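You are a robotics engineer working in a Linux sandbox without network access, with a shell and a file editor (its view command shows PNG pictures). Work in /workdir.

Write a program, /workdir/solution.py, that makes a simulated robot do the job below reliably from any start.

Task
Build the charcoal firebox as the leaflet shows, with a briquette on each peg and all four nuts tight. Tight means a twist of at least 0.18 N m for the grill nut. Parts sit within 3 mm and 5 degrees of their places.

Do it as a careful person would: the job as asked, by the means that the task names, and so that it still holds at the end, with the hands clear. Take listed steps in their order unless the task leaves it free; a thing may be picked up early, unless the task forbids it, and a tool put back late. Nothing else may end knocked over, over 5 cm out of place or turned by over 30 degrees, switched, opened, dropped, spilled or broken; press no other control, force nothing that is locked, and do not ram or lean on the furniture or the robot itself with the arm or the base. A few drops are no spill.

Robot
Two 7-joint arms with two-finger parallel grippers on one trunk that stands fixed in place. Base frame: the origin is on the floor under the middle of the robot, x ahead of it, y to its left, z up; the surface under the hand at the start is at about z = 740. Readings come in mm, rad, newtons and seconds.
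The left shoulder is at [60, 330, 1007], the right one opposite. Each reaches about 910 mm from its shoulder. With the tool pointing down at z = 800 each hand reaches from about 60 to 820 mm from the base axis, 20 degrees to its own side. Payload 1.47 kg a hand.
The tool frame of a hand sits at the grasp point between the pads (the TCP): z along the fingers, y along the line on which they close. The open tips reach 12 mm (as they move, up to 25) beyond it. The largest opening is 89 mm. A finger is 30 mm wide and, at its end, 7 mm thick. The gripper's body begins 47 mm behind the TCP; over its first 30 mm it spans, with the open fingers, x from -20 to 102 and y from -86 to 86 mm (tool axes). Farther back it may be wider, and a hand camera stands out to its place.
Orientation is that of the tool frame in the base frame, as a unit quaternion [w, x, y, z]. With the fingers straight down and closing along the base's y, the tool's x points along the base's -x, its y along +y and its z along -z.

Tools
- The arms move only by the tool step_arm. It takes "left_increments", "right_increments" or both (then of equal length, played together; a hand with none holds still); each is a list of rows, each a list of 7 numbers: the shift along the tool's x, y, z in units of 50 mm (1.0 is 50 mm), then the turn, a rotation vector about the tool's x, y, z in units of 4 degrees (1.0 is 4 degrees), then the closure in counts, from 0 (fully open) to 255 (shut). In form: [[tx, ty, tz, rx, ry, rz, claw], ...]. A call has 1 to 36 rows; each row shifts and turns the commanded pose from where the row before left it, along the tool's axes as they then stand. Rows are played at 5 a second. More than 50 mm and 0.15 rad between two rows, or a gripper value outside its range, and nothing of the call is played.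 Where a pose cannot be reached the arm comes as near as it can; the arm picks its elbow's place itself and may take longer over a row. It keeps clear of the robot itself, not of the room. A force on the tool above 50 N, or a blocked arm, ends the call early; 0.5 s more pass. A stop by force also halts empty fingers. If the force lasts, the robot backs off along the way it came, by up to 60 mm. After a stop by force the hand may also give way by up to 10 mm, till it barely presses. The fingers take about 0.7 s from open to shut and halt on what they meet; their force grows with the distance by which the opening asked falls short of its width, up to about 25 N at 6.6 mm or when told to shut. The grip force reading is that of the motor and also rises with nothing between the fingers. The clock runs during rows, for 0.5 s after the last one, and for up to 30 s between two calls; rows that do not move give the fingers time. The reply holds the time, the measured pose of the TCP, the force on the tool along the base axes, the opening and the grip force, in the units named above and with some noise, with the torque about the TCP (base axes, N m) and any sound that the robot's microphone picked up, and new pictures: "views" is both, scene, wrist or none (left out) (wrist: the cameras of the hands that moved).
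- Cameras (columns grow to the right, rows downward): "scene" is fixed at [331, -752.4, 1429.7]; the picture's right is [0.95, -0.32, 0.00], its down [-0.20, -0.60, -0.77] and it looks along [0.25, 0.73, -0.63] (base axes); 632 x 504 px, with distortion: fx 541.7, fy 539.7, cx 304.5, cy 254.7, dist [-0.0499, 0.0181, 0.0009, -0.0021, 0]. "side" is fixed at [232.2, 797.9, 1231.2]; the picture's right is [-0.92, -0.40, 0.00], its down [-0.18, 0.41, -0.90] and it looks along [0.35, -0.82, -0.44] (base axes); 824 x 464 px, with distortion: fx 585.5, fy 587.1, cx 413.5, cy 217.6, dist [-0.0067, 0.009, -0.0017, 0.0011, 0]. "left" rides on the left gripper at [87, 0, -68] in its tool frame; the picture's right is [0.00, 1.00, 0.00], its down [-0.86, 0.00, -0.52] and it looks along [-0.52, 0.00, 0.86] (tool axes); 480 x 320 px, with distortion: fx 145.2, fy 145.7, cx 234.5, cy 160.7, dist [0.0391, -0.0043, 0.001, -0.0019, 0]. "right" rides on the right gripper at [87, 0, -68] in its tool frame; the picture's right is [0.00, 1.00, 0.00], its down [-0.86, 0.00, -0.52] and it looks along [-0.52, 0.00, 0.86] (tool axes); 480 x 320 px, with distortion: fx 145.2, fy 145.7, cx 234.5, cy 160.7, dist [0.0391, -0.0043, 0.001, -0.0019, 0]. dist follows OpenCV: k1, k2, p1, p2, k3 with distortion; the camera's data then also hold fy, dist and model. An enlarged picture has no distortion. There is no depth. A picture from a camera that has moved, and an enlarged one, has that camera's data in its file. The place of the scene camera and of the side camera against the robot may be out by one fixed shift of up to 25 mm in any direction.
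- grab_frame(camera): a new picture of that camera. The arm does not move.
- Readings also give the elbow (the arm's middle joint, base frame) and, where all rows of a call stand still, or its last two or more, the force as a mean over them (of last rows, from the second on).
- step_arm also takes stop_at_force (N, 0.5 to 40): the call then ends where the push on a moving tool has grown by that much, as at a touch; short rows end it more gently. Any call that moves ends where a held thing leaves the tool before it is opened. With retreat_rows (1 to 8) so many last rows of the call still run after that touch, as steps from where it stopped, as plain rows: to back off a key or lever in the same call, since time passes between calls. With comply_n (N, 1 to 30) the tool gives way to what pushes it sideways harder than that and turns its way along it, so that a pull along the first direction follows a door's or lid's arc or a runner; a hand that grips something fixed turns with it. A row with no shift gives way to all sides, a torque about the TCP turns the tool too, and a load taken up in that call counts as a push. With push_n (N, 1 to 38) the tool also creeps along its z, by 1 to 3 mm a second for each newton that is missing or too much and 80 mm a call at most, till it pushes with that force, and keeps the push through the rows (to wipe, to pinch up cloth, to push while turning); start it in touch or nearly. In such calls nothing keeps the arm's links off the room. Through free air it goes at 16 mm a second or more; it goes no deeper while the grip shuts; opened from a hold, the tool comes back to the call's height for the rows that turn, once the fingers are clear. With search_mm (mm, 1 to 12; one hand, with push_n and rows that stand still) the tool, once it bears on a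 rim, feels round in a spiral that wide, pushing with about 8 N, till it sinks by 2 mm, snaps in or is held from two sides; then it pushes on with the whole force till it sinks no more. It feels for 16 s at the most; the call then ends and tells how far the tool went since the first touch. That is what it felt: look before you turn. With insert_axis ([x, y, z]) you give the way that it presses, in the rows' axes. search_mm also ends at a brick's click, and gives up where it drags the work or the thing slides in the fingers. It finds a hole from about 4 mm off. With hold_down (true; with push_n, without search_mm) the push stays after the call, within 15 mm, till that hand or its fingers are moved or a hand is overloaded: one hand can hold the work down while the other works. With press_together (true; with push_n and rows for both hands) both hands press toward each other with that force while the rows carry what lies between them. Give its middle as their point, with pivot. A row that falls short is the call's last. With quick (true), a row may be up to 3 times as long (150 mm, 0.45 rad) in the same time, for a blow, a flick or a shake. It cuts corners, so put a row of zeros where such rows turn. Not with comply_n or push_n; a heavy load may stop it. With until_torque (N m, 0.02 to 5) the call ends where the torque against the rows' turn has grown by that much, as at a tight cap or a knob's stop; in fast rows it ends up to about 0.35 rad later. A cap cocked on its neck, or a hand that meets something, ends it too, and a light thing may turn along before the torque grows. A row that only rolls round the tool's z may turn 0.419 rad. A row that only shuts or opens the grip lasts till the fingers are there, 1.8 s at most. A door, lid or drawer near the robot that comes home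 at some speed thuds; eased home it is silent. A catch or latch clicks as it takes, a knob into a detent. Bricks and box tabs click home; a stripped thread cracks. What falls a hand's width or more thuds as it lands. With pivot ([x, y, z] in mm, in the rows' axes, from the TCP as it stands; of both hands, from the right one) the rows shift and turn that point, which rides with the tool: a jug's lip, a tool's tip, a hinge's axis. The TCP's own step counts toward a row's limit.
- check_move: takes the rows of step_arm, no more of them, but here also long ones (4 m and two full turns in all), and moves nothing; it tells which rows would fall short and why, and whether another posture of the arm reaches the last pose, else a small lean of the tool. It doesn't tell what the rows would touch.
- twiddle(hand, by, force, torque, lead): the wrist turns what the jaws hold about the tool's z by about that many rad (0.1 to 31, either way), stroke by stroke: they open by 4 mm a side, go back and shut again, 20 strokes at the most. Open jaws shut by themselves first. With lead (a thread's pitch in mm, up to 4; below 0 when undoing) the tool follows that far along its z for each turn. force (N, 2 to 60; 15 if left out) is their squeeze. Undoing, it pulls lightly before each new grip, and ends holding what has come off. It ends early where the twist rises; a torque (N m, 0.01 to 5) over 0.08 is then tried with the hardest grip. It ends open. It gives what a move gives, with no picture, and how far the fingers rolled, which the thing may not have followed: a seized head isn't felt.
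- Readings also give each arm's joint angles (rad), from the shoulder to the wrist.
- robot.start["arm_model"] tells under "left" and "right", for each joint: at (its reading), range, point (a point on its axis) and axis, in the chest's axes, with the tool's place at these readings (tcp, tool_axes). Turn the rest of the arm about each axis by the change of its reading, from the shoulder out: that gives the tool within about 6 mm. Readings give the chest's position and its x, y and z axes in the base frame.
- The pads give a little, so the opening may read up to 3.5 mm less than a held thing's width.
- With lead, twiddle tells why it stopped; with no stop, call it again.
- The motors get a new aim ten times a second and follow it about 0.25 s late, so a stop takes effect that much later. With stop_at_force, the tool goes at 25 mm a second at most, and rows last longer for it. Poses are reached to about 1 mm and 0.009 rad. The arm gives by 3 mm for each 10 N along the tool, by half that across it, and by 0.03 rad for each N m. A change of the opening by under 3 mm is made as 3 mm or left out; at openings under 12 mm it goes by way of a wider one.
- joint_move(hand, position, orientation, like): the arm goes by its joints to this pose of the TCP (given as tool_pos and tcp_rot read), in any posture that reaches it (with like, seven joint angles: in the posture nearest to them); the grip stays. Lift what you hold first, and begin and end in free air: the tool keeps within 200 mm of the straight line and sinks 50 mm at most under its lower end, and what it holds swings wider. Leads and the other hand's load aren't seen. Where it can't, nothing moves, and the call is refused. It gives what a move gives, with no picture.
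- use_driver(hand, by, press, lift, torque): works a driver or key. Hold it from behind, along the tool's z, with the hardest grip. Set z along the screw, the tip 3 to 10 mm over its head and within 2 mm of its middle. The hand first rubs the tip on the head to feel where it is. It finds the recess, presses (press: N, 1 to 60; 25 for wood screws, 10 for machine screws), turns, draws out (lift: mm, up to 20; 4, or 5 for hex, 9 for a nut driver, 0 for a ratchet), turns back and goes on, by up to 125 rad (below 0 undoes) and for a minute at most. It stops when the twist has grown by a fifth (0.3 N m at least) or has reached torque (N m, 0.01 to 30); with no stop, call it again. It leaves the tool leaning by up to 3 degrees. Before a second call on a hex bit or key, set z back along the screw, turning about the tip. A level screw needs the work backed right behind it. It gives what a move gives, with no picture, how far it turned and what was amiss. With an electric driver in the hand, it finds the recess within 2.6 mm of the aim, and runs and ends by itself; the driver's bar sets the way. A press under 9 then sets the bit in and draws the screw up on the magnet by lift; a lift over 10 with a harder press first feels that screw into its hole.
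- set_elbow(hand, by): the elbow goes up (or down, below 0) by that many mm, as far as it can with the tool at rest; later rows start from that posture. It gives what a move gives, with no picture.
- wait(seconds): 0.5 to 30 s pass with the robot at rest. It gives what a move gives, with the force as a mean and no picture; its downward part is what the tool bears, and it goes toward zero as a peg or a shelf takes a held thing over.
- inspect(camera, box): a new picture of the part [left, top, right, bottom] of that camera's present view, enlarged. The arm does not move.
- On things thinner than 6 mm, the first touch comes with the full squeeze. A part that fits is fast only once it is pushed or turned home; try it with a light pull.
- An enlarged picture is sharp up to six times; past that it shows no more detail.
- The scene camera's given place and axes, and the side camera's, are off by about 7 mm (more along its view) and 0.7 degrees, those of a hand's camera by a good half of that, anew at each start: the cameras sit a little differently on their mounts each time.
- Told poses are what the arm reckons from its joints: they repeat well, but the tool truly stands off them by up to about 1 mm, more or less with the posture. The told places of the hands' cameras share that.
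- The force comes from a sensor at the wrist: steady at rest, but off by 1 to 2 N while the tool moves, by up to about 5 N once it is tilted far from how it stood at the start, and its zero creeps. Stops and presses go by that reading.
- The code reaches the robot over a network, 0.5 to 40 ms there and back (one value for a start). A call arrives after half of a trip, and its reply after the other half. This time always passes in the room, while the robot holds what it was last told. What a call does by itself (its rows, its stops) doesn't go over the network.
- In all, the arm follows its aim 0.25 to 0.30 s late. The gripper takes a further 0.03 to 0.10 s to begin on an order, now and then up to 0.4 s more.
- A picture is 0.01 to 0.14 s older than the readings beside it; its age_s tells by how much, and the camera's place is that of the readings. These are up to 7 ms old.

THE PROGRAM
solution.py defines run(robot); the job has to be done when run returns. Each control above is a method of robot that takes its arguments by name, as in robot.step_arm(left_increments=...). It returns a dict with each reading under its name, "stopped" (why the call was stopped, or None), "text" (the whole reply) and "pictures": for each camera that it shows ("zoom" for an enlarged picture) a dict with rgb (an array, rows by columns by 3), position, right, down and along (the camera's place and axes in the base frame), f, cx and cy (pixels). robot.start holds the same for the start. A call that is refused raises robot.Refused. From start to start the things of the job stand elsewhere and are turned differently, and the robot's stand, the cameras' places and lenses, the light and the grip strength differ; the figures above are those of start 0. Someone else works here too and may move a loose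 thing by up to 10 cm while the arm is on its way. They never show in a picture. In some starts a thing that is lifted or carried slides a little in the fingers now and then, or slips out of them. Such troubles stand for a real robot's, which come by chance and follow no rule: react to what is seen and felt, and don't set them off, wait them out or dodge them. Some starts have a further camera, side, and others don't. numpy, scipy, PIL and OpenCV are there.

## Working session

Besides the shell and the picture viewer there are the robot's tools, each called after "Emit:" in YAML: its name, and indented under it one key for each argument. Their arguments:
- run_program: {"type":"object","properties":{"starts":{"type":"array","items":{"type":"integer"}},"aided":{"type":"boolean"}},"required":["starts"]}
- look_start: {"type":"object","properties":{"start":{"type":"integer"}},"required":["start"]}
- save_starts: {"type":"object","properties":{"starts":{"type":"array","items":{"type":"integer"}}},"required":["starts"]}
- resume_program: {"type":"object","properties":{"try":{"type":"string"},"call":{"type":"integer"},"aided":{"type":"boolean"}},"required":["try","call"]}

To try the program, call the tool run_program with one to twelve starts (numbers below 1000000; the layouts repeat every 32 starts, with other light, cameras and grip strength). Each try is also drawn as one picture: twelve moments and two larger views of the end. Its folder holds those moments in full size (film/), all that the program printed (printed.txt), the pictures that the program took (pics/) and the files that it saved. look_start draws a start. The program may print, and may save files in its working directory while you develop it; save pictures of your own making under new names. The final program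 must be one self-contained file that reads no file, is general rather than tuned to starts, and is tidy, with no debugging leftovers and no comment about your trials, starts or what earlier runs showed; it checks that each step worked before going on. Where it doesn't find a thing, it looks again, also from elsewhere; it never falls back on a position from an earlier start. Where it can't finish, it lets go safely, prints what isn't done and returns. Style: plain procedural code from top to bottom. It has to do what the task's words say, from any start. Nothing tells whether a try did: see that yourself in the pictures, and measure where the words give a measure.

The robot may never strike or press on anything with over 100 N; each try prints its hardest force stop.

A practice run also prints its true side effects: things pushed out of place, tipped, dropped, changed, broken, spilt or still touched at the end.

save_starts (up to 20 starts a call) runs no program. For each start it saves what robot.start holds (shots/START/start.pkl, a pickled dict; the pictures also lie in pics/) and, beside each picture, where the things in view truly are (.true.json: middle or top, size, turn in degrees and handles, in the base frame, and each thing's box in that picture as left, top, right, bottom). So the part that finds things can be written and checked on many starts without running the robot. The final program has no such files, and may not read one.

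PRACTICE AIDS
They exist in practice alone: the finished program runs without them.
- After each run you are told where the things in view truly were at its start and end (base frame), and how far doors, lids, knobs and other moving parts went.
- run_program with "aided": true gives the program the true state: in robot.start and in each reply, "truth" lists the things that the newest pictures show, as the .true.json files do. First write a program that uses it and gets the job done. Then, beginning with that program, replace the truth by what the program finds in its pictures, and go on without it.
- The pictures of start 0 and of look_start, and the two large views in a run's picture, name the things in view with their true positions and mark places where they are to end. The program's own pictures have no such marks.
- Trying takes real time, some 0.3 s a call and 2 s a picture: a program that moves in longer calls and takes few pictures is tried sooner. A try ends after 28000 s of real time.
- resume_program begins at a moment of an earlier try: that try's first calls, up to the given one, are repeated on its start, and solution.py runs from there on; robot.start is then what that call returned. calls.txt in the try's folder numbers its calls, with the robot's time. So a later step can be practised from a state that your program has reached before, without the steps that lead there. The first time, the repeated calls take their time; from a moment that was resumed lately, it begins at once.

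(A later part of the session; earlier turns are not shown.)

```bash
cd /workdir && wc -l src/*.py && cat src/00_head.py src/10_geometry.py src/20_shapes.py src/30_parts.py
```

```text
   13 src/00_head.py
   79 src/10_geometry.py
  121 src/20_shapes.py
  140 src/30_parts.py
  165 src/40_arms.py
  113 src/45_paths.py
  238 src/50_vision.py
  234 src/55_finding.py
  157 src/60_grips.py
  177 src/70_handling.py
  270 src/80_building.py
  206 src/85_survey.py
 1913 total
"""Builds the charcoal firebox in the leaflet's order. Lengths are in mm, angles in degrees.

Every part is found by fitting a model of its edges to pictures of the hand cameras, is measured
again in the fingers just before it goes in, and is looked at once more after it is let go.
"""
import itertools
import math

import cv2
import numpy as np
from scipy.linalg import block_diag
from scipy.spatial.transform import Rotation

# ---------------------------------------------------------------- geometry

UP = np.array([0.0, 0.0, 1.0])


def vec(*v):
    return np.array(v, float)


def unit(v):
    return v / np.linalg.norm(v, axis=-1, keepdims=True)


def turn(rotvec):
    return Rotation.from_rotvec(rotvec).as_matrix()


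def rotvec(R):
    return Rotation.from_matrix(R).as_rotvec()


def rot_x(deg):
    return turn(vec(math.radians(deg), 0, 0))


def rot_y(deg):
    return turn(vec(0, math.radians(deg), 0))


def rot_z(deg):
    return turn(vec(0, 0, math.radians(deg)))


def frame(p=(0, 0, 0), R=None):
    """A pose as a 4 x 4 matrix."""
    T = np.eye(4)
    T[:3, 3] = p
    if R is not None:
        T[:3, :3] = R
    return T


def inverse(T):
    return frame(-T[:3, :3].T @ T[:3, 3], T[:3, :3].T)


def apply(T, points):
    return np.asarray(points, float) @ T[:3, :3].T + T[:3, 3]


def shifted(T, by):
    return frame(T[:3, 3] + by, T[:3, :3])


def heading(v):
    return math.degrees(math.atan2(v[1], v[0]))


def wrap(deg, period=360.0):
    return (deg + period / 2) % period - period / 2


def angle_between(a, b):
    return math.degrees(math.atan2(np.linalg.norm(np.cross(a, b)), a @ b))


def swing(a, b):
    """The shortest rotation vector that takes direction a to direction b."""
    axis = np.cross(a, b)
    size = np.linalg.norm(axis)
    return axis / size * math.atan2(size, a @ b) if size > 1e-9 else np.zeros(3)


def gap(A, B):
    """The distance (mm) and the angle (degrees) between two poses."""
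    return (np.linalg.norm(A[:3, 3] - B[:3, 3]),
            math.degrees(np.linalg.norm(rotvec(A[:3, :3].T @ B[:3, :3]))))


# ---------------------------------------------------------------- shapes
# A shape is a list of edges (ends, the normals of the two faces that meet there, and whether it
# shows only as an outline) and a list of convex solids (planes and corners) that hide edges.

def rect(x0, x1, y0, y1):
    return vec([x0, y0], [x1, y0], [x1, y1], [x0, y1])


def square(half, x=0.0, y=0.0):
    return rect(x - half, x + half, y - half, y + half)


def polygon(radius, sides=16, x=0.0, y=0.0, phase=0.0):
    a = np.radians(phase + np.arange(sides) * 360 / sides)
    return np.c_[x + radius * np.cos(a), y + radius * np.sin(a)]


def loop(outline, z, normal=UP):
    """A closed line on a flat face, such as the mouth of a hole."""
    points = np.c_[outline, np.full(len(outline), z)]
    return [(a, b, normal, normal, False) for a, b in zip(points, np.roll(points, -1, 0))], []


def stroke(a, b, normal):
    """A straight line on a flat face."""
    return [(vec(*a), vec(*b), vec(*normal), vec(*normal), False)], []


def prism(outline, z0, z1, edges="tsb", solid=True):
    """An upright convex prism; edges names those to look for: top, sides, bottom."""
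    n = len(outline)
    low, high = np.c_[outline, np.full(n, z0)], np.c_[outline, np.full(n, z1)]
    out = unit(np.cross(np.roll(low, -1, 0) - low, UP))
    lines = []
    for i in range(n):
        if "t" in edges:
            lines.append((high[i], high[(i + 1) % n], UP, out[i], False))
        if "b" in edges:
            lines.append((low[i], low[(i + 1) % n], -UP, out[i], False))
        if "s" in edges:
            lines.append((low[i], high[i], out[i - 1], out[i], n > 8))
    planes = np.r_[np.c_[out, -np.sum(out * low, 1)], [[0, 0, 1, -z1], [0, 0, -1, z0]]]
    return lines, [(planes, np.r_[low, high])] if solid else []


def placed(shape, T):
    R = T[:3, :3]
    lines = [(apply(T, a), apply(T, b), R @ m, R @ n, smooth) for a, b, m, n, smooth in shape[0]]
    return lines, placed_solids(shape[1], T)


def placed_solids(solids, T):
    back = inverse(T)
    return [(planes @ back, apply(T, corners)) for planes, corners in solids]


def plate(outline, y0, y1, edges="tsb"):
    """A prism whose outline lies in the x-z plane."""
    return placed(prism(outline, -y1, -y0, edges), frame(R=rot_x(90)))


def joined(*shapes):
    return [e for s in shapes for e in s[0]], [b for s in shapes for b in s[1]]


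def fourfold(*shapes):
    return joined(*[placed(joined(*shapes), frame(R=rot_z(a))) for a in (0, 90, 180, 270)])


def twofold(*shapes):
    return joined(*shapes, placed(joined(*shapes), frame(R=rot_z(180))))


def edge_points(lines, spacing):
    """One row for each point along the edges: place, direction, both normals, outline only."""
    rows = []
    for a, b, m, n, smooth in lines:
        count = max(1, round(np.linalg.norm(b - a) / spacing))
        rows += [np.r_[a + (b - a) * (i + 0.5) / count, unit(b - a), m, n, smooth] for i in range(count)]
    return np.array(rows).reshape(-1, 13)


def stacked(solids):
    """All planes of the solids in one array, and where those of each solid begin."""
    return (np.concatenate([planes for planes, _ in solids]),
            np.cumsum([0] + [len(planes) for planes, _ in solids[:-1]]))


def corners_of(solids):
    return np.concatenate([corners for _, corners in solids])


def cloud_of(solids, spacing):
    """Points along all edges of the solids."""
    points = []
    for _, corners in solids:
        low, high = np.split(corners, 2)
        for a, b in zip(np.r_[low, high, low], np.r_[np.roll(low, 1, 0), np.roll(high, 1, 0), high]):
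            points.append(np.linspace(a, b, math.ceil(np.linalg.norm(b - a) / spacing), endpoint=False))
    return np.concatenate(points)


def distances(points, solids):
    """How far each point lies outside the nearest solid (below 0: inside)."""
    planes, starts = stacked(solids)
    return np.maximum.reduceat(points @ planes[:, :3].T + planes[:, 3], starts, 1).min(1)


def hidden(points, eye, solids):
    """Which points lie behind one of the solids, seen from the eye."""
    if not solids or not len(points):
        return np.zeros(len(points), bool)
    planes, starts = stacked(solids)
    start = points @ planes[:, :3].T + planes[:, 3] + 0.15
    slope = planes[:, :3] @ eye + planes[:, 3] + 0.15 - start
    cross = -start / np.where(np.abs(slope) < 1e-9, 1e-9, slope)
    enter = np.maximum.reduceat(np.where(slope < -1e-9, cross, 0), starts, 1).clip(0)
    leave = np.minimum.reduceat(np.where(slope < -1e-9, 1, cross), starts, 1).clip(None, 1)
    return (enter < leave).any(1)


# ---------------------------------------------------------------- the parts
# Each part's own frame has z up as it is built in, its origin under its middle, its front to -y.

TABLE = 740.0
HALF_TURN = [frame(R=rot_z(a)) for a in (0, 180)]
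QUARTER_TURNS = [frame(R=rot_z(a)) for a in (0, 90, 180, 270)]
SIXTH_TURNS = [frame(R=rot_z(a)) @ over for over in (frame(), frame((0, 0, 40), rot_y(180)))
               for a in range(0, 360, 60)]
ANY_TURN = [frame(R=rot_z(a)) for a in range(0, 360, 15)]


def kind(*shapes, colour=None, alike=(frame(),), spacing=2.0):
    lines, solids = joined(*shapes)
    corners = corners_of(solids)
    middle = (corners.min(0) + corners.max(0)) / 2
    return {"edges": edge_points(lines, spacing), "solids": solids, "corners": corners, "middle": middle,
            "cloud": cloud_of(solids, 2 * spacing), "shape": (lines, solids),
            "radius": np.linalg.norm(corners - middle, axis=1).max(), "colour": colour, "alike": alike}


def chamfered(half, height, cut):
    return vec([cut - half, 0], [half - cut, 0], [half, cut], [half, height], [-half, height], [-half, cut])


def round_bar(y):
    return placed(prism(polygon(2.6, 12), -57, 57, "s"), frame((0, y, 2.5), rot_y(90)))


def vent(x, z):
    return placed(joined(loop(polygon(4.2, 12, x, z), 1), loop(polygon(4.2, 12, x, z), -1, -UP)),
                  frame(R=rot_x(90)))


def rail(side):
    return joined(prism(rect(*sorted((27.8 * side, 36 * side)), -6, -4), 2, 48, "ts"),
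                  prism(rect(*sorted((32.7 * side, 36 * side)), -4, -1), 2, 48, "t"))


def pegs(half, edges):
    """The two pairs of pegs that keep a plate upright."""
    return twofold(*[prism(rect(x - 3.5, x + 3.5, 1.45, 8.95), 0, 16, edges) for x in (-half, half)])


SHEET = plate(chamfered(55.5, 88, 1.5), -1, 1)
POST_SLOTS = [frame((105, y, 10)) for y in (-55, 7, 69, 131)]
PANEL_SLOTS = [frame((-45, y, 8)) for y in (-10, 38, 86, 134)]
SLOTS = {"post": POST_SLOTS, "front panel": PANEL_SLOTS[:1], "side panel": PANEL_SLOTS[1:]}
KINDS = {
    "hearth": kind(prism(square(75), 17.5, 26), prism(square(75), 0, 17.5, ""),
                   loop(square(49.6), 26), loop(square(49.6), 30), loop(square(47.3), 30),
                   fourfold(prism(rect(47.3, 49.6, -49.6, 49.6), 26, 30, ""), loop(square(7, 60, 60), 26)),
                   colour="dark", alike=QUARTER_TURNS, spacing=3.0),
    "ash pan": kind(prism(square(45), 0, 16, solid=False), loop(square(43), 16), loop(square(43), 2),
                    prism(square(45), 0, 2, ""), fourfold(prism(rect(43, 45, -45, 45), 0, 16, "")),
                    colour="light", alike=QUARTER_TURNS, spacing=3.0),
    "grate": kind(prism(square(45), 7, 11), loop(polygon(4.8, 12), 11),
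                  fourfold(prism(polygon(4, 10, 25, 25), 11, 37, "s"), prism(square(3, 39, 39), 0, 7, ""),
                           loop(polygon(3.8, 10, 16, 0), 11), loop(polygon(3.8, 10, 30, 0), 11)),
                  colour="dark", alike=QUARTER_TURNS, spacing=2.5),
    "briquette": kind(prism(polygon(19, 6, phase=90), 0, 40), loop(polygon(5.7, 6, phase=90), 40),
                      loop(polygon(5.7, 6, phase=90), 0, -UP), colour="dark", alike=SIXTH_TURNS),
    "post": kind(prism(square(9), 14, 104, "sb"), prism(square(5), 0, 14, "sb"),
                 prism(polygon(3, 10), 104, 120, "s"), loop(polygon(2, 8), 120),
                 fourfold(loop(rect(3.35, 9, 3.35, 9), 104), stroke((9, 1.5, 14), (9, 1.5, 100), (1, 0, 0)),
                          stroke((9, -1.5, 14), (9, -1.5, 100), (1, 0, 0))),
                 colour="steel", alike=QUARTER_TURNS, spacing=2.5),
    "side panel": kind(SHEET, colour="light", alike=HALF_TURN, spacing=2.5),
    "front panel": kind(SHEET, rail(-1), rail(1), prism(rect(-36, 36, -6, -1), 2, 6),
                        *[vent(x, z) for x in (-18, -6, 6, 18) for z in (18, 30)], colour="red", spacing=2.5),
    "slide": kind(plate(chamfered(32, 50, 2), -1, 1), prism(rect(-7, 7, -17, -1), 36, 50), colour="yellow"),
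    "grill": kind(fourfold(prism(polygon(11.2, 16, 60, 60), 0, 4.4, "tb"), loop(polygon(5, 12, 60, 60), 4.4),
                           prism(rect(57.1, 62.9, -49, 49), 0, 4.4, "tb")),
                  *[round_bar(y) for y in (-38, -19, 0, 19, 38)], colour="light", alike=HALF_TURN, spacing=4.0),
    "nut": kind(prism(polygon(12.8, 24), 4, 14), prism(polygon(8.1, 12), 0, 4, "sb"), loop(polygon(3.6, 12), 14),
                loop(polygon(4.2, 12), 0, -UP), colour="steel", alike=ANY_TURN, spacing=1.7),
    "rack": kind(prism(rect(-135, 135, -150, 150), 0, 8, "t"),
                 *[placed(prism(square(14), -2, 14, "t"), slot) for slot in POST_SLOTS],
                 *[placed(pegs(51, "t"), slot) for slot in PANEL_SLOTS], spacing=4.0),
    "slide's stand": kind(pegs(27.5, "tsb"), spacing=1.8),
    "board": kind(prism(rect(-145, 145, -150, 150), 0, 8, "t"),
                  *[prism(rect(x - 5, x + 5, -20, 140), 8, 20, "t") for x in (-88, -22)], spacing=4.0),
}

THREAD = 6.0   # how far a nut that is set on its stud has to be screwed down
CORNERS = [(60, 60), (-60, 60), (60, -60), (-60, -60)]
STEPS = ([("ash pan", frame((0, 0, 26))), ("grate", frame((0, 0, 35)))]
         + [("briquette", frame((x * 25 / 60, y * 25 / 60, 46))) for x, y in CORNERS]
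         + [("post", frame((x, y, 12))) for x, y in CORNERS]
         + [("side panel", frame(R=rot_z(a)) @ frame((0, -60, 26))) for a in (180, 90, 270)]
         + [("front panel", frame((0, -60, 26))), ("slide", frame((0, -62.5, 32))), ("grill", frame((0, 0, 116)))]
         + [("nut", frame((x, y, 120.4 + THREAD))) for x, y in CORNERS])

THINGS = []    # all that is known to stand on the table


def thing(name, pose):
    return {"name": name, "pose": pose, **KINDS[name]}


def centre(part):
    return apply(part["pose"], part["middle"])


def corners(part):
    return apply(part["pose"], part["corners"])


def named(name):
    return [part for part in THINGS if part["name"] == name]


def hearth():
    return named("hearth")[0]


def built():
    return [part for part in THINGS if "place" in part]


def loose(*names):
    return [part for part in THINGS if part["name"] in names and "place" not in part]


def forget(part):
    THINGS[:] = without(THINGS, part)


def solids_of(parts):
    return [solid for part in parts for solid in placed_solids(part["solids"], part["pose"])]


def without(parts, *left_out):
    return [part for part in parts if not any(part is other for other in left_out)]


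def nearest_alike(part, pose, T):
    """Of the poses in which the part looks as it does at pose, the one nearest to T."""
    return min((pose @ S for S in part["alike"]), key=lambda P: gap(P, T)[1])
```

```bash
cd /workdir && cat src/40_arms.py src/45_paths.py
```

```text
# ---------------------------------------------------------------- arms

HANDS = ("left", "right")
OTHER = {"left": "right", "right": "left"}
DOWN = np.diag([-1.0, 1.0, -1.0])
WRIST_BACK, WRIST_OFFSET, ARM_LENGTH = 247.0, 76.0, 648.8
FULL_OPENING = 88.8

PALM = joined(plate(vec([-39, -160], [39, -160], [25, -47], [-25, -47]), -52, 52, ""),
              prism(rect(-58, -30, -16, 16), -121, -81, ""), prism(polygon(50, 8), -300, -160, ""),
              plate(vec([30, -126], [42, -126], [113, -86], [100, -64], [72, -77]), -16, 16, ""))

LINK = {}      # the robot and its shoulders
READING = {}   # the newest readings
CLAW = {}      # the closure last asked of each hand
HELD = {}      # the part in each hand; its "grip" is its pose in the tool's frame


class Trouble(Exception):
    """A step did not go as it should."""


class Lost(Trouble):
    """A part is not where it was taken to be."""


def command(name, **arguments):
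    try:
        reply = getattr(LINK["robot"], name)(**arguments)
    except LINK["robot"].Refused as refusal:
        raise Trouble(f"a call was refused: {refusal}") from None
    READING.update({key: value for key, value in reply.items() if key != "pictures"})
    for hand, part in HELD.items():
        part["pose"] = tool(hand) @ part["grip"]
    return reply


def tool(hand):
    w, x, y, z = READING[hand + "_tcp_rot"]
    return frame(READING[hand + "_tool_pos"], Rotation.from_quat([x, y, z, w]).as_matrix())


def opening(hand):
    return READING[hand + "_gripper_width"]


def force(hand):
    return vec(*READING[hand + "_wrist_force"])


def holding(hand):
    width = HELD[hand]["width"]
    return opening(hand) > max(width - 7, 0.45 * width)


def check_load(hand):
    if hand in HELD and not holding(hand):
        raise Lost(f"the {HELD.pop(hand)['name']} slipped out of the fingers")


def downward(yaw):
    """The tool pointing down; at yaw 0 its camera is on the robot's side."""
    return rot_z(yaw) @ DOWN


def tip_reach(width):
    """How far the fingertips stand beyond the TCP at this opening."""
    return math.sqrt(55 ** 2 - (width / 2 - 9) ** 2) - 30


def gripper(width):
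    """The hand at this opening as solids in the tool's frame, the four of the fingers first."""
    half, tip = width / 2, tip_reach(width)
    knuckle = 50 + 0.8 * half
    pad = plate(vec([-16, tip - 38], [16, tip - 38], [16, tip - 2], [14, tip], [-14, tip], [-16, tip - 2]),
                half, half + 7, "")
    link = vec([half, tip - 38], [0.6 * half, -55], [0.6 * half, -82], [knuckle, -82],
               [knuckle, tip - 56 - 0.4 * half], [half + 16, tip - 39])
    return joined(twofold(pad, prism(rect(-9, 9, half + 1, half + 13), tip - 45, tip - 10, "")),
                  twofold(placed(plate(link, -15, 15, ""), frame(R=rot_z(90)))), PALM)[1]


def screen(width):
    """What of the hand may hide things in a picture, with a little to spare."""
    return [(planes - (0, 0, 0, 0.6), corners) for planes, corners in gripper(width)[:-1]]


def wrist(hand, T):
    return T[:3, 3] - WRIST_BACK * T[:3, 2] - LINK[hand]


def spare_reach(hand, T):
    """How much farther the arm could stretch at this pose."""
    w = wrist(hand, T)
    along = w @ T[:3, 2]
    return ARM_LENGTH - math.hypot(along, math.sqrt(max(w @ w - along ** 2, 0)) - WRIST_OFFSET)


def within_reach(hand, T, spare=4.0):
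    """The pose, drawn toward the shoulder as far as the arm needs."""
    for _ in range(4):
        short = spare - spare_reach(hand, T)
        if short > 0:
            T = shifted(T, -short * unit(wrist(hand, T) * [1, 1, 0]))
    return T


def lean_and_roll(hand, T):
    """The tool's lean from the vertical, and the last joint's angle counted from its stop."""
    lean = swing(-UP, T[:3, 2])
    yaw = heading((turn(-lean) @ T[:3, :3] @ DOWN)[:, 0])
    return lean, (yaw - heading(wrist(hand, T))) % 360


def can_reach(hand, T, spare=6.0):
    return spare_reach(hand, T) >= spare and 25 < lean_and_roll(hand, T)[1] < 335


def line(hand, A, B, step=45.0):
    """Poses along a straight line, turning the way that keeps the last joint off its stop."""
    (lean_a, roll_a), (lean_b, roll_b) = lean_and_roll(hand, A), lean_and_roll(hand, B)
    if gap(tool(hand), A)[1] < 5:
        joint = 180 + math.degrees(READING[hand + "_joint angles"][6]) * (1 if hand == "left" else -1)
        roll_a = joint + wrap(roll_a - joint)
    yaw_a, yaw_b = roll_a + heading(wrist(hand, A)), roll_b + heading(wrist(hand, B))
    if gap(A, B)[1] < 15:
        yaw_b = yaw_a + wrap(yaw_b - yaw_a)
    angle = math.hypot(yaw_b - yaw_a, math.degrees(np.linalg.norm(lean_b - lean_a)))
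    count = max(1, math.ceil(gap(A, B)[0] / step), math.ceil(angle / 7.8))
    return [within_reach(hand, frame(A[:3, 3] + s * (B[:3, 3] - A[:3, 3]),
                                     turn(lean_a + s * (lean_b - lean_a))
                                     @ downward(yaw_a + s * (yaw_b - yaw_a))), 2.0)
            for s in np.arange(1, count + 1) / count]


def rows_along(start, poses, claw):
    rows = []
    for T in poses:
        distance, angle = gap(start, T)
        parts = max(1, math.ceil(distance / 49), math.ceil(angle / 8.5))
        shift, twist = (T[:3, 3] - start[:3, 3]) / parts, rotvec(start[:3, :3].T @ T[:3, :3]) / parts
        for k in range(parts):
            R = start[:3, :3] @ turn(k * twist)
            rows.append([*map(float, R.T @ shift / 50), *map(float, np.degrees(twist) / 4), claw])
        start = T
    return rows


def still(hand, count=1):
    return [[0.0] * 6 + [CLAW[hand]] for _ in range(count)]


def play(paths, **options):
    """Takes one hand or both through lists of poses; returns why that was stopped, or None."""
    rows = {hand: rows_along(tool(hand), poses, CLAW[hand]) for hand, poses in paths.items()}
    length = max(len(r) for r in rows.values())
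    rows = {hand: r + still(hand, length - len(r)) for hand, r in rows.items()}
    for first in range(0, length, 36):
        reply = command("step_arm", **{h + "_increments": r[first:first + 36] for h, r in rows.items()},
                        **options)
        if reply["stopped"]:
            return reply["stopped"]
    return None


# ---------------------------------------------------------------- free paths

AMPLE = 30.0


def surroundings(parts):
    """The parts, made ready for clearance()."""
    return [(centre(part), part["radius"], apply(part["pose"], part["cloud"]), solids_of([part])) for part in parts]


def clearance(T, moving, around):
    """The least gap between the solids that ride with pose T and the table or the things around."""
    corners, back = apply(T, corners_of(moving)), inverse(T)
    low, high = corners.min(0) - AMPLE, corners.max(0) + AMPLE
    least = min(AMPLE, corners[:, 2].min() - TABLE)
    for middle, radius, cloud, solids in around:
        if np.linalg.norm(middle - middle.clip(low, high)) < radius:
            cloud = cloud[((cloud > low) & (cloud < high)).all(1)]
            least = min(least, distances(corners, solids).min(), distances(apply(back, cloud), moving).min(initial=AMPLE))
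    return least


def hand_as_thing(T, width, spare=0.0):
    solids = [(planes - (0, 0, 0, spare), corners) for planes, corners in gripper(width)]
    return {"name": "hand", "pose": T, **kind(([], solids), spacing=8.0)}


def obstacles(hand):
    """All that this hand has to keep clear of on its way, the other arm last."""
    other = OTHER[hand]
    begin = LINK[other] + wrist(other, tool(other))
    along = READING[other + "_elbow"] - begin
    forearm = {"name": "hand", "pose": frame(begin, turn(swing(UP, along))),
               **kind(prism(polygon(80, 8), -60, np.linalg.norm(along), ""), spacing=12.0)}
    return without(THINGS, HELD.get(hand)) + [hand_as_thing(tool(other), opening(other), 15.0), forearm]


def riding(hand):
    """The hand and what it holds, as solids in the tool's frame."""
    load = placed_solids(HELD[hand]["solids"], HELD[hand]["grip"]) if hand in HELD else []
    return gripper(opening(hand)) + load


def route(hand, goal):
    """Poses from here to the goal that touch nothing, straight or over the top; None if there are none."""
    start, moving, around = tool(hand), riding(hand), surroundings(obstacles(hand))
    if clearance(goal, moving, around[-2:]) < min(20.0, clearance(goal, moving, [])):
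        return None
    needed = min(15.0, clearance(start, moving, around) - 1, clearance(goal, moving, around) - 1)
    for height in (0, 830, 870, 910, 950, 990, 1030, 1080):
        ends = [within_reach(hand, shifted(T, UP * max(0, height - T[2, 3]))) for T in (start, goal)]
        legs = [leg for leg in zip([start] + ends, ends + [goal]) if max(gap(*leg)) > 0.01]
        wanted = [needed if i in (0, len(legs) - 1) and height else max(needed, 12.0) for i in range(len(legs))]
        if all(clearance(T, moving, around) >= least for leg, least in zip(legs, wanted)
               for T in line(hand, *leg, 20.0)):
            return [T for leg in legs for T in line(hand, *leg)] + [goal]
    return None


def parking(hand):
    side = 1 if hand == "left" else -1
    return frame((330, 400 * side, 1010), downward(180 - 20 * side))


def travel(goals):
    """Takes one hand or both to their goals through free air."""
    paths = {hand: route(hand, goal) for hand, goal in goals.items()}
    if None in paths.values():
        for hand in set(HANDS) - set(goals):
            play({hand: route(hand, parking(hand)) or [tool(hand)]})
        paths = {hand: route(hand, goal) for hand, goal in goals.items()}
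    if None in paths.values():
        raise Trouble("a hand has no free way")
    stopped = play(paths)
    for hand in goals:
        check_load(hand)
    if stopped:
        raise Trouble(f"a hand was stopped on its way: {stopped}")
    for hand, goal in goals.items():
        if max(gap(tool(hand), goal)) > 3:
            say("off goal", hand, fmt(goal @ frame(R=DOWN)), fmt(tool(hand) @ frame(R=DOWN)), READING[hand + "_joint angles"], [l for l in READING["text"].split("\n") if "reach" in l])
            play({hand: line(hand, tool(hand), goal, 20.0) + [goal]})
        if max(gap(tool(hand), goal)) > 6:
            raise Trouble(f"the {hand} hand fell short of its goal")


def direction(azimuth, slant):
    return rot_z(azimuth) @ rot_y(slant) @ UP


def viewpoint(hand, target, wanted, distance, facing=None, avoid=(), seen_through=()):
    """A free pose from which the hand's camera sees the target from near the wanted direction, or None."""
    sight = rot_y(-16) @ UP
    facing = tool(hand) if facing is None else facing
    moving, around = riding(hand), surroundings(obstacles(hand) + list(avoid))
    blockers = solids_of([p for p in without(THINGS, *seen_through) if np.linalg.norm(centre(p) - target) > p["radius"]])
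    blockers += placed_solids(gripper(opening(OTHER[hand])), tool(OTHER[hand]))
    ways = [wanted] + [direction(a, s) for s in (15, 30, 45, 58) for a in range(0, 360, 20)]
    choices = []
    for way, yaw, farther in itertools.product(ways, range(0, 360, 30), (1, 1.3)):
        R = turn(swing(downward(yaw) @ sight, -way)) @ downward(yaw)
        T = frame(target + way * distance * farther - R @ CAMERA[:3, 3], R)
        lean = angle_between(R[:, 2], -UP)
        if lean < 50:
            choices.append((angle_between(way, wanted) + 0.15 * gap(T, facing)[1] + 0.2 * lean + 30 * farther, T))
    for _, T in sorted(choices, key=lambda choice: choice[0]):
        if can_reach(hand, T, 15) and np.hypot(*wrist(hand, T)[:2]) > 200 \
                and not hidden(target[None], apply(T, CAMERA[:3, 3]), blockers)[0] \
                and clearance(T, moving, around) >= 25 and route(hand, T):
            return T
    return None
```

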